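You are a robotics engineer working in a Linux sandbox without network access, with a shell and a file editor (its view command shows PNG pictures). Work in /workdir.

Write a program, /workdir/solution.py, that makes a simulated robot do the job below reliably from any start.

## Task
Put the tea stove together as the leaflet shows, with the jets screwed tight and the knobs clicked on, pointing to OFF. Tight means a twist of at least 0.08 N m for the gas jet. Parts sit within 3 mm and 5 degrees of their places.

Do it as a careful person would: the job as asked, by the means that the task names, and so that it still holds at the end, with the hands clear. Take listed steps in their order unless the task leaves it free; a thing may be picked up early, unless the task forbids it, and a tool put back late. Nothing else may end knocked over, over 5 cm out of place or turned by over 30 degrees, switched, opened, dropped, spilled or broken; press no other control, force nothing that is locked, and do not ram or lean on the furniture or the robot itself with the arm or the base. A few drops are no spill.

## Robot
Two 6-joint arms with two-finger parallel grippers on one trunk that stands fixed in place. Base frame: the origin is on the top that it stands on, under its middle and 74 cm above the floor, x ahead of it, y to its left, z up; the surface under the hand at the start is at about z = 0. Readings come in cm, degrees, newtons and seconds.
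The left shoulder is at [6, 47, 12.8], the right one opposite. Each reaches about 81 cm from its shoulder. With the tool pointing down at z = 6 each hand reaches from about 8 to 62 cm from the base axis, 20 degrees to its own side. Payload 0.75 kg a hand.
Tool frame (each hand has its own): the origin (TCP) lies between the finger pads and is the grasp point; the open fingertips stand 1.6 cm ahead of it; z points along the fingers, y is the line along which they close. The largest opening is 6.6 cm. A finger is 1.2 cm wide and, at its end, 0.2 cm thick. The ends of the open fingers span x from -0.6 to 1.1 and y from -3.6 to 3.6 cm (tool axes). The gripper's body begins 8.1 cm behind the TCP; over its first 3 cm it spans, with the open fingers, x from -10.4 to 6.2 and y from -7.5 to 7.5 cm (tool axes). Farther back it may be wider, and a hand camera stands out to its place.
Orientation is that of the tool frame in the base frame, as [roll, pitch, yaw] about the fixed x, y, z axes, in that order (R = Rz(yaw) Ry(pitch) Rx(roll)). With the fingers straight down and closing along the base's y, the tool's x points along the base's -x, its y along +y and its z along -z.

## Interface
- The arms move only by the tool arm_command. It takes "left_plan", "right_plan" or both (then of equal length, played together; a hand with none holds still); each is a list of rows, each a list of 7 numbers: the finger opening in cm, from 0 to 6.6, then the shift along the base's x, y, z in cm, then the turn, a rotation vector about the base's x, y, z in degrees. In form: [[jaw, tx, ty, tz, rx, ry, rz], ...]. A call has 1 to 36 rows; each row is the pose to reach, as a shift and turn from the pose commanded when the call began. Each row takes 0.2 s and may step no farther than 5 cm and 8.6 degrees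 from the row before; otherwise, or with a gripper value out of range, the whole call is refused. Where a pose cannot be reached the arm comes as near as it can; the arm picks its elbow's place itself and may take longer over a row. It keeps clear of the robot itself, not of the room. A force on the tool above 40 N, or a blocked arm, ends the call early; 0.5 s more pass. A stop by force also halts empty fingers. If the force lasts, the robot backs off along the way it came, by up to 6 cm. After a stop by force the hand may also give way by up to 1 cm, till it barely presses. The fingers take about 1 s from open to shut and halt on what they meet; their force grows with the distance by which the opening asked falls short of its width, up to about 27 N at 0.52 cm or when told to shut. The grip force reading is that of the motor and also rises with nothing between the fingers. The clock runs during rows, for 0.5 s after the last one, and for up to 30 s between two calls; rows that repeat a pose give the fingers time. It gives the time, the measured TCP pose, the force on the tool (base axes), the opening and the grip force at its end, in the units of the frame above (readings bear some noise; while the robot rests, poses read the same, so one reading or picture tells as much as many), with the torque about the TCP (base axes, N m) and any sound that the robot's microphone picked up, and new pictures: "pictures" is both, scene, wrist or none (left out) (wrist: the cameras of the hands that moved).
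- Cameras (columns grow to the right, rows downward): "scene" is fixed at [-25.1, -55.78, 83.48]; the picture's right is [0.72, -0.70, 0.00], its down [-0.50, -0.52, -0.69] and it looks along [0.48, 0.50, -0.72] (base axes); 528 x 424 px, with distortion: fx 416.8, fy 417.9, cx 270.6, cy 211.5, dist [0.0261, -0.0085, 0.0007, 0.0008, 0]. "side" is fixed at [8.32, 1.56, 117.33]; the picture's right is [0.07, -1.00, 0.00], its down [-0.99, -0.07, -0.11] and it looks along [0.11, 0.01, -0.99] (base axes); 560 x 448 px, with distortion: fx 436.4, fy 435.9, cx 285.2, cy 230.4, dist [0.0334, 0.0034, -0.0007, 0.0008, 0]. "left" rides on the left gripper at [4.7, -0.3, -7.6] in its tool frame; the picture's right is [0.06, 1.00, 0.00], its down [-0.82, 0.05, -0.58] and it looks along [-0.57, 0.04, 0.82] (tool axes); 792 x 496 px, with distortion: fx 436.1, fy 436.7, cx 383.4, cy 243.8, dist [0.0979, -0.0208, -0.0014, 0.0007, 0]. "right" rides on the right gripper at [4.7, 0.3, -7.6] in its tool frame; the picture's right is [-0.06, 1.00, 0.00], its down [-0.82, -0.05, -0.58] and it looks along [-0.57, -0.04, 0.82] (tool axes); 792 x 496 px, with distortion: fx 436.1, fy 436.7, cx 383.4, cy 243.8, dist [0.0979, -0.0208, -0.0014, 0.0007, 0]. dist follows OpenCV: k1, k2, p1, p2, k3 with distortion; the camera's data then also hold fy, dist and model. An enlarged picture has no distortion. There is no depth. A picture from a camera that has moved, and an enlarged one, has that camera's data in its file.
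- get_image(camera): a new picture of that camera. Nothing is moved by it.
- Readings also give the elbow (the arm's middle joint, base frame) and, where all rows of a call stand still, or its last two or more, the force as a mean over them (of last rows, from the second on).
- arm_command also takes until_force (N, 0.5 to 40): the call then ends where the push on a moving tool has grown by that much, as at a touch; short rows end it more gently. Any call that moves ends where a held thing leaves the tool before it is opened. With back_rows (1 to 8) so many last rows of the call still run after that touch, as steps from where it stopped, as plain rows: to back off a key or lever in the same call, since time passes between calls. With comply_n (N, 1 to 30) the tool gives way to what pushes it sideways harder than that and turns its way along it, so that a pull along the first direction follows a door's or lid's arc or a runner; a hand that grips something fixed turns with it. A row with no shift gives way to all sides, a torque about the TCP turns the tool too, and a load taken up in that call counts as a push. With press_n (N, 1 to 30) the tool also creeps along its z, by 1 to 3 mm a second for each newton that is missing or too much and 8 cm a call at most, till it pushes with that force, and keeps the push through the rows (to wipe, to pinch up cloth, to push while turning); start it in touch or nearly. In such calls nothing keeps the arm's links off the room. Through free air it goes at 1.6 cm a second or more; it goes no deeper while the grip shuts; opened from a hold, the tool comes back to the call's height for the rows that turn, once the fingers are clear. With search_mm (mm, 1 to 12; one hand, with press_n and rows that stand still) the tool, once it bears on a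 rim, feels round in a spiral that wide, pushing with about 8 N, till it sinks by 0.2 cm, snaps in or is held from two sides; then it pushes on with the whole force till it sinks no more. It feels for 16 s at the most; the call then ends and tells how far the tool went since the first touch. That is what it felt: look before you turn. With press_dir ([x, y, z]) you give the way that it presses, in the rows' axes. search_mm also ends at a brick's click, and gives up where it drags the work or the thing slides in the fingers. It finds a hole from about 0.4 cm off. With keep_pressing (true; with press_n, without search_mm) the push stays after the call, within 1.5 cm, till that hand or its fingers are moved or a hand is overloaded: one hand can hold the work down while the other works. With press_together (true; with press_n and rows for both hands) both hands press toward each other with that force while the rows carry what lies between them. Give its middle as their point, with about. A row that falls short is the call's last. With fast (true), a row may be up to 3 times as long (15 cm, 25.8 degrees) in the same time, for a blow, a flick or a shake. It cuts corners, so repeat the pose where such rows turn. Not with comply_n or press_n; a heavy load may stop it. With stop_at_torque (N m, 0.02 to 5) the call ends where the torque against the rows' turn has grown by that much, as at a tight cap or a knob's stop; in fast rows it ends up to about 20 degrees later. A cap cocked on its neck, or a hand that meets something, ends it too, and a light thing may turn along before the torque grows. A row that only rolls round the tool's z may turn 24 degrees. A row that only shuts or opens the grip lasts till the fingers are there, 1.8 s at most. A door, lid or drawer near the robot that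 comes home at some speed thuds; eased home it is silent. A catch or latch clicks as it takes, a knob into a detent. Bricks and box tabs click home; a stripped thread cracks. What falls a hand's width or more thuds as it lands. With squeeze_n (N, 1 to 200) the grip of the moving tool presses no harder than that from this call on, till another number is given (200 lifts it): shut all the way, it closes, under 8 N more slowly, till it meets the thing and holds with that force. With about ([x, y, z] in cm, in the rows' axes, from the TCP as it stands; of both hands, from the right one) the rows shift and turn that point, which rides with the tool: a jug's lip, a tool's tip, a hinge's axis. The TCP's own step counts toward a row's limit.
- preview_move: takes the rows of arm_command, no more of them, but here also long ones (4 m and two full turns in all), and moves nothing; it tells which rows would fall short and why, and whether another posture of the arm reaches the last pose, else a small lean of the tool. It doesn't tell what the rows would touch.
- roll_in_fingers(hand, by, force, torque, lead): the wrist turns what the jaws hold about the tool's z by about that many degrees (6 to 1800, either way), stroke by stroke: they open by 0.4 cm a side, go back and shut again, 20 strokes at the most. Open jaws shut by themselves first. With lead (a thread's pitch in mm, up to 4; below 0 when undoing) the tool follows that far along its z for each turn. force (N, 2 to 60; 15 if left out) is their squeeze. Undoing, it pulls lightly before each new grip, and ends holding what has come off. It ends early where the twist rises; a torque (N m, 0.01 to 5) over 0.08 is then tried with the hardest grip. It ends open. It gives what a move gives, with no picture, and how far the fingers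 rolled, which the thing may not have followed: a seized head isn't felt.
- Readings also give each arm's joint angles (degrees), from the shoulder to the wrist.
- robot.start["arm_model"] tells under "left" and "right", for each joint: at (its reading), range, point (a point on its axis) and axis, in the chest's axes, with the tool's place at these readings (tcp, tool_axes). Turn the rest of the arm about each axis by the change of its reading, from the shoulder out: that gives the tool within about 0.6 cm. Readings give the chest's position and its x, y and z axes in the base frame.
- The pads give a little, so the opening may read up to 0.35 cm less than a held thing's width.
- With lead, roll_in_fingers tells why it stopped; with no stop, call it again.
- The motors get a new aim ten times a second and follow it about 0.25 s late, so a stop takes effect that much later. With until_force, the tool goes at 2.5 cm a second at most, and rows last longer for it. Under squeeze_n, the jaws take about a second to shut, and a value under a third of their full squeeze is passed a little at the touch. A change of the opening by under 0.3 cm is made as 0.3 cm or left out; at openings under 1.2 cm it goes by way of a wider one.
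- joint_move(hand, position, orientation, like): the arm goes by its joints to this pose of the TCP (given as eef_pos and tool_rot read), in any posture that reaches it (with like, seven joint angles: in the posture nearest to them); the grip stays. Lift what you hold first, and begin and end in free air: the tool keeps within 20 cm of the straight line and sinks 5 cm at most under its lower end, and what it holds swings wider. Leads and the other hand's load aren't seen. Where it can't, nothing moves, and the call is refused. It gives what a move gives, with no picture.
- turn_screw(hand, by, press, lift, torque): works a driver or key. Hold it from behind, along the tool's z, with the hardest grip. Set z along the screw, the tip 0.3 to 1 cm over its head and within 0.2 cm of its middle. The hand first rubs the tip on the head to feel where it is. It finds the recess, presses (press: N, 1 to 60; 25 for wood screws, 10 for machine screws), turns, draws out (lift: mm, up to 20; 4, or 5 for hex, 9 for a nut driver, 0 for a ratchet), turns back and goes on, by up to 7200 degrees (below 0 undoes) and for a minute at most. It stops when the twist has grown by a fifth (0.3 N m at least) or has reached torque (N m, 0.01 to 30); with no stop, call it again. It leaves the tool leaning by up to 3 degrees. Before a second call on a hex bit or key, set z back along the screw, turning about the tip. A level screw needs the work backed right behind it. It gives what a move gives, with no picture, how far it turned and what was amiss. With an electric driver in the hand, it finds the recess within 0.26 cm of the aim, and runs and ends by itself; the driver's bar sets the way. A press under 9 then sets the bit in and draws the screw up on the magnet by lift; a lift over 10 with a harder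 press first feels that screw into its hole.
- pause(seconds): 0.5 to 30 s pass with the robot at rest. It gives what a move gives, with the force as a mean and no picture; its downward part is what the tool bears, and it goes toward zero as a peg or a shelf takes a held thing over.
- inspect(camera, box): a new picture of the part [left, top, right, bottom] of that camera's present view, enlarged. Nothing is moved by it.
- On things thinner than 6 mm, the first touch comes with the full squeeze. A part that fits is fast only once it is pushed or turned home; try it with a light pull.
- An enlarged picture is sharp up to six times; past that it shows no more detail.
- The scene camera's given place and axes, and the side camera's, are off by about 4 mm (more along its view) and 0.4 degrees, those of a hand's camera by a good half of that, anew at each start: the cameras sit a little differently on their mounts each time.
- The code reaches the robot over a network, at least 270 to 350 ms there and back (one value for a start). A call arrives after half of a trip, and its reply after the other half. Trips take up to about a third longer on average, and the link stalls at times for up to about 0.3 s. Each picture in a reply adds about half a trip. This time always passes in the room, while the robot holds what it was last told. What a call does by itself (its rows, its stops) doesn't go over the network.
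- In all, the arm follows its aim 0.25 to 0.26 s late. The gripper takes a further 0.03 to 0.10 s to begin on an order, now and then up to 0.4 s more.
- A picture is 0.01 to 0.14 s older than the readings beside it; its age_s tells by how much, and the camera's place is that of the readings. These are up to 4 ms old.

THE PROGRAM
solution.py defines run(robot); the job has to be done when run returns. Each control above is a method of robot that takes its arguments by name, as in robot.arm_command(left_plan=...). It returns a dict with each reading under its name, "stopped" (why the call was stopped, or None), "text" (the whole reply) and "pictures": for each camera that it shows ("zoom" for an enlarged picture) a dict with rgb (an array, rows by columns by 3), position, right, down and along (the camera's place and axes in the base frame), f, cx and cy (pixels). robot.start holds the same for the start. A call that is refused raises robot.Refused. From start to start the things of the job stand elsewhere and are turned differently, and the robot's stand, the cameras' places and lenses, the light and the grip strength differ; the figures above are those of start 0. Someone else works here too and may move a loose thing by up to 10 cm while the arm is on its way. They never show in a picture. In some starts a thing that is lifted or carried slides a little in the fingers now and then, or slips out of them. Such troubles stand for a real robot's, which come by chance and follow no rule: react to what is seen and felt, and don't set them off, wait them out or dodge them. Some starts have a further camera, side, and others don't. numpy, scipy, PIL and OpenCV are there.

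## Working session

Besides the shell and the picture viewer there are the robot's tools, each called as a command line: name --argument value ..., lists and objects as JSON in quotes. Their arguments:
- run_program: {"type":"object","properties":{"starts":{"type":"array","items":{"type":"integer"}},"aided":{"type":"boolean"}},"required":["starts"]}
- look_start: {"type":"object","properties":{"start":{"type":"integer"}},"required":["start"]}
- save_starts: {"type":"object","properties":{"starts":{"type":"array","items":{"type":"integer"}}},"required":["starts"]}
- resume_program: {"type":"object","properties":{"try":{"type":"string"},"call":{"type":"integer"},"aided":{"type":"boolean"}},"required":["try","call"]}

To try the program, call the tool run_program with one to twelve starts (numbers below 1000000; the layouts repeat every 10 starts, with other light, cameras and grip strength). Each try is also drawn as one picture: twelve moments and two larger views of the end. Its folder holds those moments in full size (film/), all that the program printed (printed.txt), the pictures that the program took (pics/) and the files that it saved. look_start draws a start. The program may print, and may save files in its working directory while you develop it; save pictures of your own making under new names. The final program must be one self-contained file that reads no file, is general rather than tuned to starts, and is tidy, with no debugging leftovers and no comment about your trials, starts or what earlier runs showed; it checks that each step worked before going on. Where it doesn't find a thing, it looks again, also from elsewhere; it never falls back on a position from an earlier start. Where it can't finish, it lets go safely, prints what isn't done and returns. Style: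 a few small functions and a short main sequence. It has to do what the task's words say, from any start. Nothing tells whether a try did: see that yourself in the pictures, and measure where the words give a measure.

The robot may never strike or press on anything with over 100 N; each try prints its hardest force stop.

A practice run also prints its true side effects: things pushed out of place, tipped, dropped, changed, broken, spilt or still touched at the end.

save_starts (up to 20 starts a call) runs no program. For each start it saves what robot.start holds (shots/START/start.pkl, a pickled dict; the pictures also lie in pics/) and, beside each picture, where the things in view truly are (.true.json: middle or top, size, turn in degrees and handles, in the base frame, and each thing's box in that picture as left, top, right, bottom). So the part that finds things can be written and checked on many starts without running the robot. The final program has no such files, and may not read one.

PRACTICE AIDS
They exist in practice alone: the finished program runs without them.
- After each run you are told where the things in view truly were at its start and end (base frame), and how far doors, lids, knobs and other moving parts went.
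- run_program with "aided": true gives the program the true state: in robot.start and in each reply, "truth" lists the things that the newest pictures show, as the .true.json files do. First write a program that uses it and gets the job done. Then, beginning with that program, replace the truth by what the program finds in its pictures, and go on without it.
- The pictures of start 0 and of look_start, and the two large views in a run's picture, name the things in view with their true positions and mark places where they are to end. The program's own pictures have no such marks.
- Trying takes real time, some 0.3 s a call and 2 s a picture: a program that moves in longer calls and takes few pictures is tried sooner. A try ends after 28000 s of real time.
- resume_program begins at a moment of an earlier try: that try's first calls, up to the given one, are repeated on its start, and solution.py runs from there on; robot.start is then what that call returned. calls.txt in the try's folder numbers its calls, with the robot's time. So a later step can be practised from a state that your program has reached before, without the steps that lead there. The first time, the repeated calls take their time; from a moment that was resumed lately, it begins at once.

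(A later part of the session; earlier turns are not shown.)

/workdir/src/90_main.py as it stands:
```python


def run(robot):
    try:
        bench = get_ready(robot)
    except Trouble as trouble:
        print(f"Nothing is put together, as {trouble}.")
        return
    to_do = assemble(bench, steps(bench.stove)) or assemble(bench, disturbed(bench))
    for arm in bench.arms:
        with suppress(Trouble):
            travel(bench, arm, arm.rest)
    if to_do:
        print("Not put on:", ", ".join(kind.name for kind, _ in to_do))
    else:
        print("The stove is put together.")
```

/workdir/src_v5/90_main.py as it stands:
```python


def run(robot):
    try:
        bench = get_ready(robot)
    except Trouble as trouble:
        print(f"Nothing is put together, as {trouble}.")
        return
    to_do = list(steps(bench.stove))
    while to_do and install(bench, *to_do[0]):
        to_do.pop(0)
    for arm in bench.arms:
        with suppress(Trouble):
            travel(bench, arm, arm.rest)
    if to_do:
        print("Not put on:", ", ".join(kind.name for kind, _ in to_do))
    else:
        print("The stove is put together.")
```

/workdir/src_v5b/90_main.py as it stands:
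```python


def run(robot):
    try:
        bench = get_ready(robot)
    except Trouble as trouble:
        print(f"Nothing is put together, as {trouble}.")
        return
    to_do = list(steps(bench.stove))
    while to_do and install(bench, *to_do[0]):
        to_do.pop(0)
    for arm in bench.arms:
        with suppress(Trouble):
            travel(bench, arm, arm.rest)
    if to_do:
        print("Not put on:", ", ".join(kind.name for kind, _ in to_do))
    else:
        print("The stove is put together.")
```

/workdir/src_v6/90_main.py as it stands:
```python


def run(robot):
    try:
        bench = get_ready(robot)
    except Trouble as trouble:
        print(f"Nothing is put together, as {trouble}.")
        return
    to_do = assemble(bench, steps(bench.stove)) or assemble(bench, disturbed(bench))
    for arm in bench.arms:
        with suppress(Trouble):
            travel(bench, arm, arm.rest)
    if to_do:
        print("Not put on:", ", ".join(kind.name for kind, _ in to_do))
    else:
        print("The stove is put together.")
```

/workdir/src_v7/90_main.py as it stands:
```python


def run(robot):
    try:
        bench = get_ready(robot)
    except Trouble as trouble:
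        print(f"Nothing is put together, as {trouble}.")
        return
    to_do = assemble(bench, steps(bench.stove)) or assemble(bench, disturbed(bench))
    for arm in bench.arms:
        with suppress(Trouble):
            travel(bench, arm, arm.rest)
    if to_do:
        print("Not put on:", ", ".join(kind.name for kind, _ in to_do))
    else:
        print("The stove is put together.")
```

```bash
cd /workdir && cat build.sh && wc -l src/*.py && grep -n "NOTE" src/*.py | wc -l && sed -n '/STATE 12$/,$p' runs/054_start78/notes.txt | head -60
```

```text
#!/bin/bash
# usage: build.sh [dev files...]
cd /workdir; cat src/[1-8]*.py > /tmp/lib.py; cp /tmp/lib.py dev/lib.py
if [ $# -eq 0 ]; then cat /tmp/lib.py src/90_main.py > solution.py; else cat /tmp/lib.py "$@" > solution.py; fi
python3 -m py_compile solution.py
   97 src/10_geometry.py
  173 src/20_shapes.py
  324 src/30_vision.py
  263 src/40_arm.py
   29 src/50_calib.py
  178 src/60_bench.py
  277 src/70_skills.py
   60 src/80_steps.py
   16 src/90_main.py
 1417 total
15
1701.9 STATE 12
1708.2 seen #130 0.6s spill pan 26.1,-19.6,1.2 t0 q0.95
1708.2 plan spill pan right [ 26.14 -19.61   1.25] [57.04 39.09  2.33 17.42 -0.11 -0.04  0.  ] [17. -8.  0.]
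1714.9 pick #131 q0.86 n122 s0.29 [0.02 0.03 0.01 0.27 0.37 0.39]
1725.3   adv [-0.12  0.    0.02 -0.02  0.23  0.29] 1.71:4 1.29:5 0.85:4 0.59:4 0.41:5 0.27:4 0.12:3 -0.02:4
1727.1 gripped 1.10 [-0.1   0.02  0.06  0.08  0.21  0.29]
1736.9 held #132 q0.91 n134 s0.23 [ 0.03 -0.13 -0.03 -0.62  0.16  0.27]
1753.6   adv [-0.05  0.05  0.01  0.62  0.07 -0.17] 1.09:-0 0.93:3 0.71:3 0.52:4 0.34:4 0.18:3 0.04:5 0.00:7 -0.01:2
1753.6 set down -0.01
1757.2 plan spill pan left [ 17.07 -11.22   1.35] [-78.36  54.15   2.5  -11.47  -0.07 -15.62   0.01] seat
1780.2 pick #133 q0.94 n99 s0.60 [ 0.08 -0.21 -0.1   0.73  0.01 -0.25]
1795.8   adv [ 0.05 -0.06  0.    0.45 -0.3   0.05] 1.71:4 1.25:5 0.89:4 0.62:4 0.35:3 0.34:2 0.42:-2 0.24:-4 -0.00:-1
1797.4 gripped 1.10 [ 0.03 -0.07  0.    0.56 -0.48 -0.19]
1809.8 held #134 q0.93 n29 s0.15 [ 0.15 -0.   -0.33  0.12  0.96 -0.41]
1809.8 stove #135 q1.00 n8 s0.01 [ 0.01  0.01  0.03  0.11 -0.09 -0.02]
1813.5 held #136 q0.90 n31 s0.16 [-0.02 -0.02  0.03  0.23 -0.17  0.36]
1813.5 stove #137 q1.00 n13 s0.02 [-0.02 -0.   -0.08 -0.26  0.12  0.07]
1843.1   adv [ 1.21  0.18 -0.08  0.73  0.03  0.87] 9.65:2 9.22:1 9.20:3 8.44:0 7.70:2 7.24:3 6.85:2 6.28:2 5.86:1 5.58:4 4.97:4 4.50:3 4.06:3 3.65:4 3.39:4 2.99:4 2.56:4 2.18:5 1.86:5 1.50:6 1.49:6 1.48:7 1.46:10 1.25:10 1.21:11 1.20:8 1.21:1
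1850.9 held #138 q0.93 n29 s0.15 [-0.05 -0.   -0.17 -0.14 -2.64  0.11]
1850.9 stove #139 q1.00 n12 s0.02 [ 0.04  0.    0.12  0.08 -0.18 -0.02]
1854.4 held #140 q0.97 n29 s0.15 [-0.04  0.02  0.09 -0.07 -0.31 -0.34]
1854.4 stove #141 q1.00 n13 s0.02 [-0.02 -0.   -0.07 -0.14  0.1   0.04]
1863.1   adv [ 9.07  0.17  0.1   0.25 -0.57  1.16] 9.58:2 9.38:-0 9.13:0 9.12:2 9.12:7 9.07:9 9.07:2
1867.0 held #142 q0.97 n29 s0.15 [ 0.   -0.01 -0.15 -0.04 -1.37  0.03]
1867.0 stove #143 q1.00 n13 s0.02 [-0.02  0.   -0.05 -0.18  0.08  0.06]
1870.5 held #144 q0.93 n28 s0.14 [-0.05  0.01  0.11  0.07 -0.43 -0.31]
1870.5 stove #145 q1.00 n13 s0.02 [-0.01  0.   -0.04 -0.1   0.07  0.03]
1900.5   adv [ 0.66  0.09 -0.07  0.58 -0.03  0.52] 9.48:2 9.09:3 9.05:4 8.35:-1 7.76:2 7.20:3 6.37:2 5.84:-1 5.34:2 4.92:3 4.37:4 4.23:3 3.75:3 3.45:4 3.13:4 2.87:4 2.51:5 2.04:4 1.76:6 1.41:6 1.21:6 1.16:6 0.75:6 0.72:7 0.68:9 0.68:8 0.67:6 0.66:3
1909.7 held #146 q0.97 n29 s0.14 [-0.03 -0.01 -0.18 -0.07 -2.54  0.32]
1909.7 stove #147 q1.00 n13 s0.02 [ 0.05  0.    0.15 -0.06 -0.24  0.02]
1912.1 held #148 q0.93 n29 s0.14 [-0.04  0.01  0.1   0.05 -0.37 -0.24]
1912.1 stove #149 q1.00 n14 s0.02 [-0.02  0.   -0.07 -0.09  0.1   0.03]
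1944.1   adv [ 0.61  0.13 -0.11  0.69  0.13  0.27] 9.56:3 9.20:3 9.17:3 8.26:3 7.72:2 7.44:4 7.08:2 6.73:4 6.40:4 5.92:5 5.68:4 5.27:5 4.71:4 4.20:3 3.70:5 3.37:5 2.95:4 2.61:4 2.20:5 1.80:5 1.58:6 1.15:5 1.01:7 0.98:7 0.65:5 0.64:8 0.63:7 0.62:8 0.61:3
1952.0 RETRY the spill pan does not go into its seat
1962.6 held #150 q0.93 n28 s0.14 [-0.06 -0.01 -0.08 -0.01 -2.41  0.31]
1972.3   adv [-0.01 -0.06 -0.14  0.29 -0.28  0.55] 0.87:3 0.45:2 0.43:4 0.17:5 0.14:6 0.14:9 0.14:3
1972.3 set down 0.14
1990.1 seen #151 1.1s 
1990.1 again #152 q0.85 n125 s0.98 [ 0.02  0.18  0.11 -0.28 -0.12  0.29]
1990.1 plan spill pan left [17.    1.08  1.58] [-75.03  42.17   2.73 -15.22   0.15 -15.57  -0.02] seat
1996.9 pick #153 q0.96 n100 s0.61 [-0.03 -0.34 -0.37  0.51  0.06 -0.35]
2008.3   adv [-0.   -0.09 -0.02 -0.41 -0.57 -0.01] 1.73:4 1.29:4 0.92:4 0.62:4 0.27:3 0.26:1 0.02:2
2009.9 gripped 1.10 [-0.05 -0.1   0.   -0.41 -0.58  0.1 ]
2022.3 held #154 q0.93 n27 s0.14 [ 0.14  0.09 -0.35  0.14  1.01 -0.61]
2022.3 stove #155 q0.00 n0 s0.00 [0. 0. 0. 0. 0. 0.]
2024.9 held #156 q0.93 n27 s0.14 [-0.   -0.03  0.01  0.04 -0.01  0.47]
2024.9 stove #157 q1.00 n13 s0.02 [ 0.04  0.    0.14  0.03 -0.21 -0.01]
2062.5   adv [ 0.    0.2   0.04 -0.71 -0.7  -0.27] 9.75:1 9.21:1 8.69:0 8.26:2 7.83:2 7.36:2 6.93:2 6.45:2 6.04:2 5.68:-0 5.28:2 4.87:3 4.41:3 4.05:2 3.70:3 3.34:3 2.89:4 2.52:3 2.13:4 1.75:4 1.57:4 1.04:3 0.74:3 0.44:5 0.21:4 0.12:5 0.08:7 0.08:5 0.07:8 0.06:7 0.05:6 0.03:8 0.02:10 0.01:10 0.00:12 0.00:-1
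2073.8 stove #158 q0.71 n147 s0.17 [ 0.1  -0.05  0.05 -0.3  -0.1   0.94]
2073.8 check #159 q0.83 n87 s1.00 [-0.07 -0.11  0.    0.67  1.23 -0.69]
2073.8 STATE 13
2080.1 stove #160 q0.82 n97 s0.15 [-0.02  0.06 -0.03 -0.11  0.06 -0.02]
2080.1 check #161 q0.70 n322 s0.97 [-0.05 -0.1   0.15 -0.4   0.16  0.34]
2095.7 stove #162 q0.93 n68 s0.11 [ 0.04 -0.01 -0.    0.12 -0.02  0.06]
2095.7 check #163 q0.69 n329 s0.86 [ 0.01 -0.07  0.03 -0.13 -0.62 -0.48]
```

```bash
cd /workdir && cat src/80_steps.py src/90_main.py
```

```text
# ---------------------------------------------------------------- the job

def steps(stove):
    """The leaflet's steps, as kinds of part and their seats."""
    for kinds, spots, height, yaw in ((JET, BURNERS, PLATE, 0), (CUP, BURNERS, PLATE, 0), (CROWNS, BURNERS, 7.72, 0),
                                      (CAPS, BURNERS, 9.12, 0), (SUPPORT, BURNERS, TOP, 45), (KNOB, SPINDLES, TOP + .1, 0)):
        for size, spot in spots.items():
            yield kinds[size] if isinstance(kinds, dict) else kinds, stove @ flat(*spot, height, yaw)
    yield PAN, stove @ SLOT


def disturbed(bench):
    """The pan supports stand loose in the arms' way: look at them once more, and give the steps to do again."""
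    for part in [part for part in bench.seated if part.kind is SUPPORT]:
        seat = part.pose
        with suppress(Trouble):
            if not is_seated(bench, bench.nearest_arm(part.middle), part, seat):
                bench.seated.remove(part)
                bench.loose.append(part)
                yield SUPPORT, seat


def assemble(bench, to_do):
    """Take steps in their order until one fails; tell which are left."""
    return list(itertools.dropwhile(lambda step: install(bench, *step), to_do))


def locate_stove(robot, arms):
    """The stove's pose, from the fixed cameras or, failing that, from a hand's camera."""
    fits = [find_stove(View(robot.get_image(camera=name)["pictures"][name]))
            for name in ("side", "scene") if name in robot.start["pictures"]]
    for arm in arms:
        if max(fit.quality for fit in fits) < .5:
            arm.swing(arm.aimed(np.array([36, 0, TOP]), 0, 15, 40))
            fits.append(find_stove(arm.look()))
            arm.swing(arm.rest)
    fit = max(fits, key=lambda fit: fit.quality)
    NOTE("stove found", *fits)
    if fit.quality < .4:
        raise Trouble("the stove was not found")
    return flat(*fit.pose[:2, 3], 0, heading(fit.pose[:, 0]))


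def get_ready(robot):
    """Find the stove, calibrate both arms on it, and find the parts."""
    arms = [Arm(robot, name) for name in ("left", "right")]
    for arm in arms:
        arm.sync()
        arm.swing(raised(arm.tool, max(0, 24 - arm.tool[2, 3])))
        arm.swing(arm.rest)
    bench = Bench(arms, locate_stove(robot, arms))
    for arm in arms:
        calibrate(arm, bench.stove)
        travel(bench, arm, arm.rest)
    survey(bench, 34)
    if lacking(bench.loose):
        survey(bench, 29, 2)
    return bench


def run(robot):
    try:
        bench = get_ready(robot)
    except Trouble as trouble:
        print(f"Nothing is put together, as {trouble}.")
        return
    to_do = assemble(bench, steps(bench.stove)) or assemble(bench, disturbed(bench))
    for arm in bench.arms:
        with suppress(Trouble):
            travel(bench, arm, arm.rest)
    if to_do:
        print("Not put on:", ", ".join(kind.name for kind, _ in to_do))
    else:
        print("The stove is put together.")
```

```bash
cd /workdir && cat src/10_geometry.py src/20_shapes.py src/30_vision.py
```

```text
"""Put the tea stove together, step by step as its leaflet shows.

Everything is located by fitting the outlines of simple 3-D shapes to the edges in pictures.
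Each arm first learns its true kinematics by looking at the stove. Each part is then picked up,
measured in the fingers, steered to its seat under the hand camera, and checked there.
Lengths are in cm and angles in degrees; a pose is a 4 x 4 matrix in the base frame.
"""
import copy
import itertools
from contextlib import suppress
from dataclasses import dataclass

import cv2
import numpy as np
from numpy.linalg import inv, norm
from scipy.optimize import least_squares
from scipy.spatial.transform import Rotation


class Trouble(Exception):
    """A step did not work."""


# ---------------------------------------------------------------- geometry

DOWN = np.array([0, 0, -1.0])


def pose(shift=(0, 0, 0), turn=(0, 0, 0)):
    """The pose with this position and rotation vector."""
    result = np.eye(4)
    result[:3, :3] = cv2.Rodrigues(np.radians(np.array(turn, float)))[0]
    result[:3, 3] = shift
    return result


def flat(x, y, z=0.0, yaw=0.0):
    return pose((x, y, z), (0, 0, yaw))


def moved(frame, points):
    return np.asarray(points) @ frame[:3, :3].T + frame[:3, 3]


def turn_of(frame):
    return Rotation.from_matrix(frame[:3, :3]).as_rotvec(degrees=True)


def gap(start, goal):
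    """Shift and turn, in base axes, that lead from one pose to another."""
    return np.r_[goal[:3, 3] - start[:3, 3], turn_of(goal @ inv(start))]


def shifted(frame, step):
    """The pose after a shift and a turn about its own origin, both in base axes."""
    result = pose(turn=step[3:] if len(step) > 3 else (0, 0, 0)) @ frame
    result[:3, 3] = frame[:3, 3] + step[:3]
    return result


def raised(frame, height):
    return pose((0, 0, height)) @ frame


def apart(first, second):
    """The level distance between two poses."""
    return norm(first[:2, 3] - second[:2, 3])


def heading(vector):
    return np.degrees(np.arctan2(vector[1], vector[0]))


def tilt_of(frame):
    return np.degrees(np.arccos(np.clip(frame[2, 2], -1, 1)))


def wrapped(angle, period=360):
    return (angle + period / 2) % period - period / 2


def hand_pose(place, yaw, lean=0.0):
    """Fingers down, with the camera looking towards yaw; lean swings the fingers that way too."""
    return flat(*place, yaw) @ pose(turn=(0, 180 - lean, 0))


def box(xs, ys, zs):
    return np.array(list(itertools.product(xs, ys, zs)), float)


def lathe(*profile, at=(0, 0), sides=48):
    """Points of a solid of revolution, from (radius, height) pairs."""
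    a = np.linspace(0, 2 * np.pi, sides, endpoint=False)
    return np.vstack([np.c_[at[0] + r * np.cos(a), at[1] + r * np.sin(a), np.full(sides, z)]
                      for r, z in profile])


# ---------------------------------------------------------------- shapes
# A shape is a list of convex pieces (points, contrast, solid). Contrast names what the inside
# has more of than the outside. Solid pieces merge into one outline; the others are markings,
# which face down if they lie at the foot, and else up.

CONTRASTS = {"dark": (-.33, -.33, -.33), "light": (.33, .33, .33), "red": (1, -1, 0),
             "brass": (.5, .5, -1), "any": (0, 0, 0)}
TOP, PLATE = 5.0, 5.52  # heights of the stove's top and of its drip plates
BURNERS = {"large": (2.4, 8.5), "small": (2.4, -8.5)}
SPINDLES = {"large": (-7.6, 14), "small": (-7.6, -14)}
SLOT = flat(-10.1, 0, .3)
FINGERTIP = 1.68


def stove_shape():
    pieces = [(box((-10.04, 10.04), (-17.06, 17.06), (TOP - .22, TOP - .03)), "any", False)]
    for size, side in (("large", 1), ("small", -1)):
        burner, spindle = BURNERS[size], SPINDLES[size]
        pieces += [
            (lathe((6.12, TOP), (6.12, TOP + .2), (5.83, PLATE), at=burner), "dark", False),
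            (lathe((2.35, PLATE + .51), at=burner), "light", False),
            (lathe((.29, PLATE), (.29, PLATE + .6), (.17, PLATE + .8), at=burner, sides=16), "brass", False),
            (lathe((.28, TOP), (.28, TOP + 1.1), (.18, TOP + 1.2), at=spindle, sides=16), "brass", False),
            (box((-5.5, -4.5), (12.8 * side, 15.2 * side), [TOP + .02]), "red", False),
            (box((-8.7, -7.3), (5 * side, 10 * side), [TOP + .02]), "light", False)]
    return pieces


def support_shape():
    ring = lathe((6.25, 0), (6.25, .8), (7, 0), (7, .8)).reshape(4, 48, 3)
    pieces = [np.roll(ring, -k, axis=1)[:, :3].reshape(-1, 3) for k in range(0, 48, 2)]
    for turn in range(0, 360, 90):
        pieces += [moved(flat(0, 0, 0, turn), box(xs, (-.36, .36), (low, 6.58)))
                   for xs, low in (((6.33, 6.97), .1), ((3.33, 6.9), 5.3))]
    return [(points, "dark", True) for points in pieces]


def fingers(opening):
    """The shape of the fingers in the tool's frame."""
    y = opening / 2 - .05
    hull = np.vstack([box((-.15, .9), (y, y + .25), [1.7]), box((-2.7, 2.3), (y + .3, y + 2.7), [-4.5])])
    slide = box((-2, 2.3), (y + 2, y + 4.3), (-4.2, -6))
    return [(points * (1, side, 1), "dark", True) for points in (hull, slide) for side in (1, -1)]


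def hand_points(opening):
    """Points over the fingers and the camera's line of sight, and over the rail, camera and housings."""
    hull, _, slide, _ = (points for points, _, _ in fingers(opening))
    finger = np.vstack([*np.linspace(*np.split(hull, 2), 6), slide[::2]])
    body = [box((-2, 2), np.linspace(-7.7, 7.7, 9), [-7.1]), box([5.2], (-1, 1), [-7.2]), box([6.3], (-1, 1), [-8.4]),
            box((-10.4, -8), (-2.3, 0, 2.3), [-9.5]), box([-11.5], (-2.3, 2.3), (-12, -14)),
            box((-4, 4), (-3, 3), (-12, -16, -21))]
    return np.vstack([finger, finger * (1, -1, 1), np.linspace((1.5, 0, -2.5), (4, 0, -6.5), 4)]), np.vstack(body)


def lowest(shape, frame):
    return min(moved(frame, points)[:, 2].min() for points, _, _ in shape)


STOVE = stove_shape()
STOVE_BODY = [(box((-10.9, 10.1), (-17.1, 17.1), (0, TOP + .3)), "any", True)]


# ---------------------------------------------------------------- parts

@dataclass(eq=False)
class Kind:
    """A kind of part, in a frame with its origin at the foot and z up."""
    name: str
    shape: list
    bulk: list     # upright cylinders (x, y, top, radius) that contain it
    cue: tuple     # to spot it: a map, its ring there, a ring round that, and the height at which it shows
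    turns: int     # how often it looks the same in a full turn
    width: float   # between the fingers
    entry: float   # how deep it goes into its seat
    seating: list  # tool poses in which it can be put into its seat
    carrying: list  # further tool poses, for moving it about the table
    tipped: tuple = ()  # for a round part: how it rests on its side, on its head, and maybe aslant

    @property
    def points(self):
        return np.vstack([points for points, _, solid in self.shape if solid])

    @property
    def hull(self):
        """Points all round its bulk."""
        return np.vstack([(0, 0, 0)] + [lathe((r, 0), (r, top), at=(x, y), sides=int(3 * r + 4)) for x, y, top, r in self.bulk])

    def span(self, hold):
        """How wide it is between the fingers; a lying jet can be taken by its ends too."""
        return self.points[:, 2].max() if abs(hold[2, 1]) > .7 else self.width

    def opening(self, hold=np.eye(4)):
        return min(self.span(hold) + 1.5, 6.6)

    @property
    def spins(self):
        return np.array([flat(0, 0, 0, 360 * k / self.turns) for k in range(self.turns)])


@dataclass(eq=False)
class Part:
    kind: Kind
    pose: np.ndarray
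    quality: float = 1.0

    @property
    def middle(self):
        points = self.kind.points
        return moved(self.pose, (points.min(axis=0) + points.max(axis=0)) / 2)


def grasps(point, depth, leans, yaws=(0,), ahead=.3):
    """Tool poses with a point between the pads, depth behind the fingertips."""
    return [hand_pose(point, yaw, lean) @ pose((-ahead, 0, depth - FINGERTIP + .005 * -abs(lean)))
            for lean in leans for yaw in yaws]


def tipped(radius, top):
    return pose((-top / 2, 0, radius), (0, 90, 0)), pose((0, 0, top), (0, 180, 0))


def round_kind(name, shape, radius, top, cue, entry, hold, depth):
    """A round part. Only one with markings shows which way up it is, and can be righted if it falls over."""
    rests = () if all(solid for _, _, solid in shape) else tipped(radius, top)
    on_head = [inv(rest) @ tool for rest in rests[1:] for tool in grasps((0, 0, max(top - hold, .9)), .55, (48, -42))]
    return Kind(name, shape, [(0, 0, top, radius)], cue, 24, 2 * radius, entry, grasps((0, 0, hold), depth, (0, 12, 24)),
                grasps((0, 0, hold), depth, (-42, -20, 35, 48)) + on_head, rests)


def rings(*profile):
    return [(lathe(ring), "any", False) for ring in profile]


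def crown_kind(size, r, depth):
    shape = [(lathe((1.56, 0), (1.68, .12), (1.68, .8)), "brass", True),
             (lathe((r - .08, .8), (r, .88), (r, 1.9), (r - .1, 2)), "brass", True), *rings((1.31, 2), (1.18, 0), (1.58, 0))]
    return round_kind(size + " flame crown", shape, r, 2, ("brass", 1.3, r, r + 1, r + 2, 1.6), .8, 1.35, depth)


def cap_kind(size, r):
    shape = [(lathe((1, 0), (1.14, .6), sides=16), "dark", True), (lathe((r, .6), (r, 1.5), (r - .45, 1.8)), "dark", True)]
    return round_kind(size + " burner cap", shape, r, 1.8, ("dark", 0, r - .2, r + 1, r + 2, 1.1), .6, 1.1, .5)


JET = Kind("gas jet", [(lathe((.73, 0), (.8, .07), (.8, 2), (.37, 2.31), sides=24), "brass", True)],
           [(0, 0, 2.3, 1)], ("brass", 0, .8, 1.9, 2.7, .8), 24, 1.6, .75,
           grasps((0, 0, 1.55), .95, (0, 2.5, 4.5, 6.5), ahead=.1),
           [inv(rest) @ tool for rest in (np.eye(4), tipped(.8, 2.3)[1]) for tool in grasps((0, 0, 1.25), .6, (48, -42))]
           + [inv(tipped(.8, 2.3)[0]) @ tool for tool in grasps((0, 0, .8), .5, (0, 25), range(0, 360, 90))],
           (*tipped(.8, 2.3), pose((-.67, 0, 2.09), (0, 144, 0))))
CUP = round_kind("mixer cup", [(lathe((1.64, 0), (1.79, .15), (2.35, 1.3), (2.35, 2.9), (2.27, 3)), "any", True),
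                               *rings((1.86, 2.95), (.95, 2.13), (1.68, 0), (1.14, 0))],
                 2.35, 3, ("edges", .6, 2.4, 3.8, 4.8, 2.3), .5, 2, .9)
CUP.tipped += (pose((-1.35, 0, 1.54), (0, 64, 0)),)
CROWNS = {"large": crown_kind("large", 2.92, .8), "small": crown_kind("small", 2.22, .55)}
CAPS = {"large": cap_kind("large", 2.8), "small": cap_kind("small", 2.15)}
SUPPORT = Kind("pan support", support_shape(),
               [(0, 0, .8, 7)] + [(r * x, r * y, 6.6, .6) for r in (3.8, 5.1, 6.4) for x, y in ((1, 0), (0, 1), (-1, 0), (0, -1))],
               ("dark", 6.3, 6.9, 7.7, 8.7, .4), 4, .72, .5,
               grasps((-4.6, 0, 5.9), 1, (0, 15, 28)), grasps((-4.6, 0, 5.9), 1, [-15]))
KNOB = Kind("gas knob", [(lathe((1.67, 0), (1.67, 1.2)), "red", True), (box((-1.62, 1.62), (-.57, .57), (1.2, 2.58)), "red", True),
                         (box((.41, 1.64), (-.16, .16), [2.61]), "light", False)],
            [(0, 0, 2.6, 1.7)], ("red", 0, 1.5, 2.6, 3.4, 1.2), 1, 1.18, 1.2,
            grasps((0, 0, 1.9), .62, [0], (0, 180)), grasps((0, 0, 1.9), .5, (-20, 20, 35, 46), (0, 180)))
PAN = Kind("spill pan", [(box((0, 9.05), (-3.29, 3.29), (0, 1.8)), "any", True), (box((-.31, 0), (-4, 4), (0, 2.6)), "any", True),
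                         (box((-2.73, -.31), (-.55, .55), (.3, 2.5)), "dark", True)],
           [(x, y, 2.6, 1.9) for x in (1, 4.5, 7.7) for y in (-2.2, 2.2)] + [(-1.5, 0, 2.6, 1.3)],
           ("dark", 0, .7, 2.2, 3, 1.6), 1, 1.1, 9.05,
           grasps((-1.7, 0, 1.5), .8, (15, 25)), grasps((-1.7, 0, 1.5), .8, (0, -15), (0, 180)))
KINDS = [SUPPORT, *CAPS.values(), *CROWNS.values(), KNOB, JET, PAN, CUP]
PAIRS = {JET, CUP, SUPPORT, KNOB}
REVERSED = {JET: JET.tipped[1], KNOB: flat(0, 0, 0, 180), PAN: flat(8.7, 0, 0, 180)}
# ---------------------------------------------------------------- pictures

NARROW, WIDE = (5, 3, 2, 2), (14, 9, 5, 3, 2)  # how far a fit looks for edges, in pixels, round by round


class View:
    """A picture with its camera, and a mask of what is hidden behind other things."""

    def __init__(self, picture, camera=None):
        self.rgb = cv2.GaussianBlur(picture["rgb"].astype(np.float32), (0, 0), .8)
        self.camera = given_camera(picture) if camera is None else camera
        self.focal = np.array([picture["f"], picture.get("fy", picture["f"])])
        self.centre = np.array([picture["cx"], picture["cy"]])
        self.lens = picture.get("dist", np.zeros(5))
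        self.hidden = np.zeros(self.rgb.shape[:2], np.uint8)
        self.fields = {}

    def rays(self, points):
        local = moved(inv(self.camera), points)
        return local[..., :2] / np.maximum(local[..., 2:], .5)

    def pixels(self, points):
        x, y = np.moveaxis(self.rays(points), -1, 0)
        k1, k2, p1, p2, _ = self.lens
        r2 = np.minimum(x * x + y * y, 2)
        gain = 1 + r2 * (k1 + k2 * r2)
        bend = np.stack([2 * p1 * x * y + p2 * (r2 + 2 * x * x), p1 * (r2 + 2 * y * y) + 2 * p2 * x * y], -1)
        return (np.stack([x * gain, y * gain], -1) + np.clip(bend, -.02, .02)) * self.focal + self.centre

    def covered(self, pixels, mask):
        """Which pixels lie in the mask or outside the picture."""
        u, v = np.moveaxis(np.rint(pixels).astype(int), -1, 0)
        rows, columns = mask.shape
        outside = (u < 3) | (v < 3) | (u > columns - 4) | (v > rows - 4)
        return outside | (mask[np.clip(v, 0, rows - 1), np.clip(u, 0, columns - 1)] > 0)

    def outline(self, points, spacing):
        """Evenly spaced points round the outline of a convex piece, and the outline's direction."""
        rays = self.rays(points).astype(np.float32)
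        order = cv2.convexHull(rays, returnPoints=False)[:, 0]
        after = np.roll(order, -1)
        lengths = norm(rays[after] - rays[order], axis=1) * self.focal[0] + 1e-9
        ends = np.cumsum(lengths)
        count = int(np.clip(ends[-1] / spacing, 10, 500))
        marks = (np.arange(count) + .5) / count * ends[-1]
        k = np.searchsorted(ends, marks)
        sides = points[after[k]] - points[order[k]]
        return points[after[k]] - sides * ((ends[k] - marks) / lengths[k])[:, None], sides

    def paint(self, mask, points, margin=0):
        rays = self.rays(points).astype(np.float32)
        hull = points[cv2.convexHull(rays, returnPoints=False)[:, 0]]
        dense = np.linspace(hull, np.roll(hull, -1, 0), 1 if len(points) > 30 else 12, False, axis=1)
        polygon = np.rint(np.clip(self.pixels(dense.reshape(-1, 3)), -2e4, 2e4)).astype(np.int32)
        cv2.fillPoly(mask, [polygon], 1)
        if margin:
            cv2.polylines(mask, [polygon], True, 1, 2 * margin)

    def without(self, things, margin=4):
        """A copy of the view in which these (shape, pose) pairs hide what lies behind them."""
        view = copy.copy(self)
        view.hidden, view.fields = self.hidden.copy(), {}
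        for shape, frame in things:
            for points, _, solid in shape:
                if solid and moved(inv(self.camera) @ frame, points)[:, 2].max() > 1:
                    view.paint(view.hidden, moved(frame, points), margin)
        return view

    def edge_points(self, shape, frame, spacing=6):
        """Where a shape's edges should show: points, pixels, outward normals, contrasts, and the share in sight."""
        body, eye = np.zeros_like(self.hidden), moved(inv(frame), self.camera[:3, 3])
        found = []
        for points, contrast, solid in shape:
            if not solid and (eye[2] > points[0, 2]) != (points[0, 2] > 0):
                continue
            points = moved(frame, points)
            if solid:
                self.paint(body, points)
            rim, sides = self.outline(points, spacing)
            found.append(np.c_[rim, sides, np.tile([*CONTRASTS[contrast], solid], (len(rim), 1))])
        rim, sides, contrasts, solid = np.split(np.vstack(found), [3, 6, 9], axis=1)
        pixels = self.pixels(rim)
        along = self.pixels(rim + 1e-3 * sides) - pixels
        normals = along[:, ::-1] * (1, -1) / (norm(along, axis=1, keepdims=True) + 1e-12)
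        inner = (solid[:, 0] > 0) & ~self.covered(pixels + 2.5 * normals, 1 - body)
        keep = ~inner & ~self.covered(pixels, self.hidden) & (moved(inv(self.camera), rim)[:, 2] > 1)
        return rim[keep], pixels[keep], normals[keep], contrasts[keep], keep.sum() / max(1, (~inner).sum())

    def sample(self, pixels):
        return cv2.remap(self.rgb, pixels.astype(np.float32), None, cv2.INTER_LINEAR,
                         borderMode=cv2.BORDER_REPLICATE)

    def nearest_edges(self, pixels, normals, contrasts, reach):
        """For each edge point, the best fitting edge along its normal, and a weight for it."""
        steps = np.arange(-reach - 1.5, reach + 1.6, .5)
        lines = pixels[:, None] + normals[:, None] * steps[:, None]
        sideways = 1.5 * normals[:, None, ::-1] * (1, -1)
        profile = (self.sample(lines - sideways) + self.sample(lines) + self.sample(lines + sideways)) / 3
        drop = profile[:, :-4] - profile[:, 4:]
        strength = np.where(contrasts.any(axis=1)[:, None], np.einsum("nsc,nc->ns", drop, contrasts),
                            norm(drop, axis=2) / 1.7)
        before, here, after, steps = strength[:, :-2], strength[:, 1:-1], strength[:, 2:], steps[3:-3]
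        score = ((here >= before) & (here > after)) * np.sqrt(np.maximum(here, 0)) * np.exp(-.5 * (steps / reach) ** 2)
        best = np.arange(len(pixels)), score.argmax(axis=1)
        curve = np.minimum((before - 2 * here + after)[best], -1e-6)
        offsets = steps[best[1]] + .25 * np.clip((before - after)[best] / curve, -1, 1)
        return pixels + normals * offsets[:, None], np.clip((here[best] - 2) / 5, 0, 1) * (score[best] > 0)

    def slopes(self, contrast, reach):
        """The directions in which a contrast grows, as near unit vectors at edges, with a border of reach."""
        if (contrast, reach) not in self.fields:
            blur = np.clip(reach / 25, 1.2, 2.5)
            smooth = cv2.GaussianBlur(self.rgb @ np.float32(contrast if any(contrast) else CONTRASTS["light"]), (0, 0), blur)
            field = np.dstack([cv2.Scharr(smooth, -1, 1, 0), cv2.Scharr(smooth, -1, 0, 1)]) / 32
            field[cv2.dilate(self.hidden, np.ones((7, 7))) > 0] = 0
            field /= norm(field, axis=2, keepdims=True) + 3 / blur
            self.fields[contrast, reach] = np.pad(field, ((reach, reach), (reach, reach), (0, 0)))
        return self.fields[contrast, reach]

    def on_level(self, points, height):
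        """Where the rays from the camera through these points meet a level plane."""
        eye = self.camera[:3, 3]
        return eye + (points - eye) * (height - eye[2]) / (points[..., 2:] - eye[2])

    def from_above(self, middle, reach, cell):
        """The square of a level plane round middle, redrawn as a view from far above."""
        steps = np.arange(-reach, reach + cell / 2, cell)
        grid = np.dstack([*np.meshgrid(steps, -steps), np.zeros((len(steps),) * 2)]) + middle
        pixels = self.pixels(grid)
        picture = {"rgb": self.sample(pixels), "f": 1e3 / cell, "cx": reach / cell, "cy": reach / cell}
        view = View(picture, pose(np.add(middle, (0, 0, 1e3)), (180, 0, 0)))
        view.hidden[self.covered(pixels, self.hidden) | ((grid - self.camera[:3, 3]) @ self.camera[:3, 2] < 1)] = 1
        return view, grid


def given_camera(picture):
    axes = np.array([picture["right"], picture["down"], picture["along"]]).T
    return pose(picture["position"], Rotation.from_matrix(axes).as_rotvec(degrees=True))


class Fit:
    """The pose near a guess at which a shape's outline lies on the edges in a view.

    spread says how far it may shift and turn, in the axes of pivot (by default its own);
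    reaches say how far to look for edges, in pixels, round by round.
    share tells how much of the outline is in sight, count how many points that makes, quality
    how much of that lies on edges; weight is the inverse covariance.
    """

    def __init__(self, view, shape, guess, spread, reaches=(12, 8, 5, 3, 2), pivot=None):
        pivot = guess if pivot is None else pivot
        prior = np.diag(1 / np.maximum(spread, 1e-4) ** 2)
        self.pose, self.quality, self.closeness, self.count, self.weight = guess, 0.0, 0.0, 0, prior
        change = np.zeros(6)

        def placed(values):
            return pivot @ pose(values[:3], values[3:]) @ inv(pivot) @ guess

        def misses(values):
            return ((view.pixels(moved(placed(values), rim)) - edges) * normals).sum(axis=1)

        for reach in reaches:
            rim, pixels, normals, contrasts, self.share = view.edge_points(shape, self.pose)
            if len(rim) < 6:
                self.quality, self.closeness, self.count = 0.0, 0.0, 0
                return
            rim = moved(inv(self.pose), rim)
            edges, trust = view.nearest_edges(pixels, normals, contrasts, reach)
            miss = misses(change)
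            slope = np.array([misses(change + 1e-3 * axis) - miss for axis in np.eye(6)]).T * 1e3
            for scale in np.maximum(np.array([.7, .4, .3, .2, .2]) * reach, .8):
                weights = trust / (1 + (miss / scale) ** 2) ** 2 / scale ** 2
                self.weight = slope.T @ (slope * weights[:, None]) + prior
                step = -np.linalg.solve(self.weight, slope.T @ (weights * miss) + prior @ change)
                change, miss = change + step, miss + slope @ step
            self.pose, self.count = placed(change), len(miss)
            self.quality = float(np.mean(trust * (abs(miss) < 1.5)))
            self.closeness = float(np.mean(trust / (1 + miss ** 2)))


def closest(fits):
    return max(fits, key=lambda fit: fit.closeness)


def slid(view, shape, guess, reach):
    """How well the guess can be laid on the edges by a shift of up to reach pixels, and the pose then."""
    _, pixels, normals, contrasts, _ = view.edge_points(shape, guess, 5 if reach < 30 else 9)
    size = 2 * reach + 1
    score = np.zeros((size, size), np.float32)
    for contrast in np.unique(contrasts, axis=0):
        field = view.slopes(tuple(contrast), reach)
        these = (contrasts == contrast).all(axis=1)
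        for (u, v), normal in zip(np.rint(pixels[these]).astype(int), normals[these].astype(np.float32)):
            match = -field[v:v + size, u:u + size] @ normal
            match = np.maximum(match, 0) if contrast.any() else abs(match)
            score += match * match * match
    if not score.any():
        return 0, guess
    down, right = np.array(np.unravel_index(score.argmax(), score.shape)) - reach
    depth = (guess[:3, 3] - view.camera[:3, 3]) @ view.camera[:3, 2]
    shift = view.camera[:3, :2] @ (np.array([right, down]) / view.focal * depth)
    return score.max() / (len(pixels) + 5), shifted(guess, shift)


def find_stove(view):
    """The best fit of the stove in a view."""
    above, _ = view.from_above((38, 0, TOP + .3), 45, .25)
    fits = []
    for yaw in sorted(range(-24, 25, 4), key=abs):
        guess = slid(above, STOVE, flat(38, 0, 0, yaw), 100)[1]
        fits.append(Fit(view, STOVE, guess, (2, 2, .5, .4, .4, 4), (6, 4, 3, 2, 2)))
        if fits[-1].quality > .7:
            break
    return max(fits, key=lambda fit: fit.quality * min(fit.count, 100))


def cue_maps(above):
    """For a view of the table from above: how red, brassy, dark and rich in edges each spot is."""
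    seen = above.hidden == 0
    red, green, blue = np.moveaxis(above.rgb + 10, 2, 0)
    bright = (red + green + blue) / 3
    coarse = np.where(seen, bright, np.percentile(bright[seen], 60))[::4, ::4]
    table = cv2.resize(cv2.medianBlur(np.clip(coarse, 0, 255).astype(np.uint8), 21), bright.shape).astype(np.float32)
    redness, yellowness = (red - green) / (red + green), (green - blue) / (green + blue)
    maps = {"red": (redness - np.median(redness[seen]) - .1 - np.maximum(yellowness - .25, 0)) / .15,
            "brass": (yellowness - np.median(yellowness[seen]) - .1) / .15,
            "dark": (.65 - bright / table) / .2,
            "edges": (abs(cv2.Laplacian(np.log(bright), -1)) - .005) / .03}
    maps = {name: np.clip(values, 0, 1).astype(np.float32) for name, values in maps.items()}
    maps["dark"] *= 1 - np.maximum(maps["red"], maps["brass"])
    return maps


def ring_mean(values, seen, inner, outer, cell):
    """The mean of a map over the seen part of a ring round each cell, and the share that is seen."""
    n = int(outer / cell) + 1
    radius = np.hypot(*np.mgrid[-n:n + 1, -n:n + 1]) * cell
    kernel = ((radius >= inner) & (radius <= outer)).astype(np.float32)
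    share = cv2.filter2D(seen.astype(np.float32), -1, kernel / kernel.sum())
    return cv2.filter2D(values * seen, -1, kernel / kernel.sum()) / np.maximum(share, 1e-3), share


def fit_resting(view, kind, guess, reaches, level=0):
    """Fit a part that rests on a level surface, from a guess that may lie above or below it."""
    middle = Part(kind, guess).middle
    guess = shifted(guess, view.on_level(middle, middle[2] - lowest(kind.shape, guess) + level) - middle)
    return Fit(view, kind.shape, guess, (1, 1, .15, .3, .3, 10), reaches, flat(*Part(kind, guess).middle))


def both_ways(kind, frame):
    """The pose; for a part that looks much the same end for end, also the reversed one."""
    aslant = abs(wrapped(tilt_of(frame), 90)) > 20
    return [frame, frame @ REVERSED[kind]] if kind in REVERSED and not aslant else [frame]


def shows_hole(view, end):
    """Whether this end of a jet shows the rings of its hole, rather than the flutes of its tip."""
    steps = np.arange(-.15, .16, .05)
    circles = box(steps, steps, [0])[:, None] + lathe(*((r, 0) for r in np.linspace(.25, .6, 8)))
    shades = np.log(view.sample(view.pixels(moved(end, circles))) + 10).reshape(len(circles), 8, -1, 3)
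    outwards, around = (abs(np.diff(shades, axis=axis)).mean(axis=(1, 2, 3)) for axis in (1, 2))
    return (outwards > 2.05 * around).any()


def fit_spotted(view, kind, spot, level, may_tip):
    """Fit a part on a level surface, near the spot where its cue showed, however it is turned."""
    def best_of(rests, reach):
        reach = int(view.focal[0] / norm(view.camera[:3, 3] - spot) * reach) + 1
        ranked = sorted((slid(view, kind.shape, flat(*spot[:2], level) @ rest, reach) for rest in rests), key=lambda pair: -pair[0])
        return closest(fit_resting(view, kind, guess, NARROW, level) for _, frame in ranked[:3] for guess in both_ways(kind, frame))

    yaws = range(0, 360 // kind.turns, 6 if kind in (PAN, SUPPORT) else 15)
    fits = [best_of([flat(0, 0, 0, yaw) @ flat(1.5 * (kind is PAN), 0) for yaw in yaws], .8)]
    if kind is JET or may_tip and fits[0].quality < .85:
        for rest in kind.tipped if may_tip else kind.tipped[:1]:
            yaws = range(0, 360, 15) if tilt_of(rest) < 175 else [0]
            fits.append(best_of([flat(0, 0, 0, yaw) @ rest for yaw in yaws], .8 if kind is JET else 1.6))
    if kind is JET:
        return closest(fits)
    return max(fits, key=lambda fit: max(fit.quality + .1, .78) if fit is fits[0] else fit.quality)


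def fit_again(view, part):
    """Fit a part near where it was last seen."""
    def fit_both_ways(frame):
        guesses = [slid(view, kind.shape, guess, 45)[1] for guess in both_ways(kind, frame)]
        return [closest(fit_resting(view, kind, guess, reaches, level) for reaches in (NARROW, WIDE)) for guess in guesses]

    kind, level = part.kind, lowest(part.kind.shape, part.pose)
    level = level if level > 1 else 0
    fits = fit_both_ways(part.pose)
    if kind is PAN:  # the fingers may hide one end of it
        return fits[-1] if fits[-1].closeness > fits[0].closeness + .25 else fits[0]
    if kind is JET and closest(fits).quality < .85:  # it may stand where it seemed to lie, or have fallen over
        others = fit_both_ways(fit_spotted(view, kind, part.middle, level, True).pose)
        fits = others if closest(others).closeness > closest(fits).closeness + .05 else fits
    eye = moved(inv(fits[0].pose), view.camera[:3, 3])
    if kind is JET and len(fits) == 2 and abs(eye[2]) > .55 * norm(eye):  # end on, its outline is the same either way
        foot_near, tip_near = fits if eye[2] < 0 else fits[::-1]
        return foot_near if shows_hole(view, foot_near.pose) else tip_near
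    return closest(fits)


def spot_parts(view, kinds, level, upset):
    """The parts of these kinds that rest on a level surface in plain sight; those of upset kinds may have fallen over."""
    ahead = view.camera[:3, 3] + 20 * view.camera[:3, 2]
    above, grid = view.from_above((*ahead[:2], level + 1.2), 34, .2)
    if not kinds or (above.hidden == 0).sum() < 500:
        return []
    maps, found = cue_maps(above), []
    for kind in kinds:
        name, *rings, height = kind.cue
        seen = above.without([(part.kind.shape, part.pose) for part in found if part.quality > .85]).hidden == 0
        inside, share = ring_mean(maps[name], seen, *rings[:2], .2)
        score = (inside - ring_mean(maps[name], seen, *rings[2:], .2)[0]) * (share > .55)
        for _ in range(4):
            peak = np.unravel_index(score.argmax(), score.shape)
            if score[peak] < .25:
                break
            score[norm(grid - grid[peak], axis=2) < 2.2] = 0
            fit = fit_spotted(view, kind, view.on_level(grid[peak], level + height), level, kind in upset)
            if fit.quality > .66 and fit.share > .6 and abs(lowest(kind.shape, fit.pose) - level) < .5:
                found.append(Part(kind, fit.pose, fit.quality * fit.share ** .5))
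    return found
```

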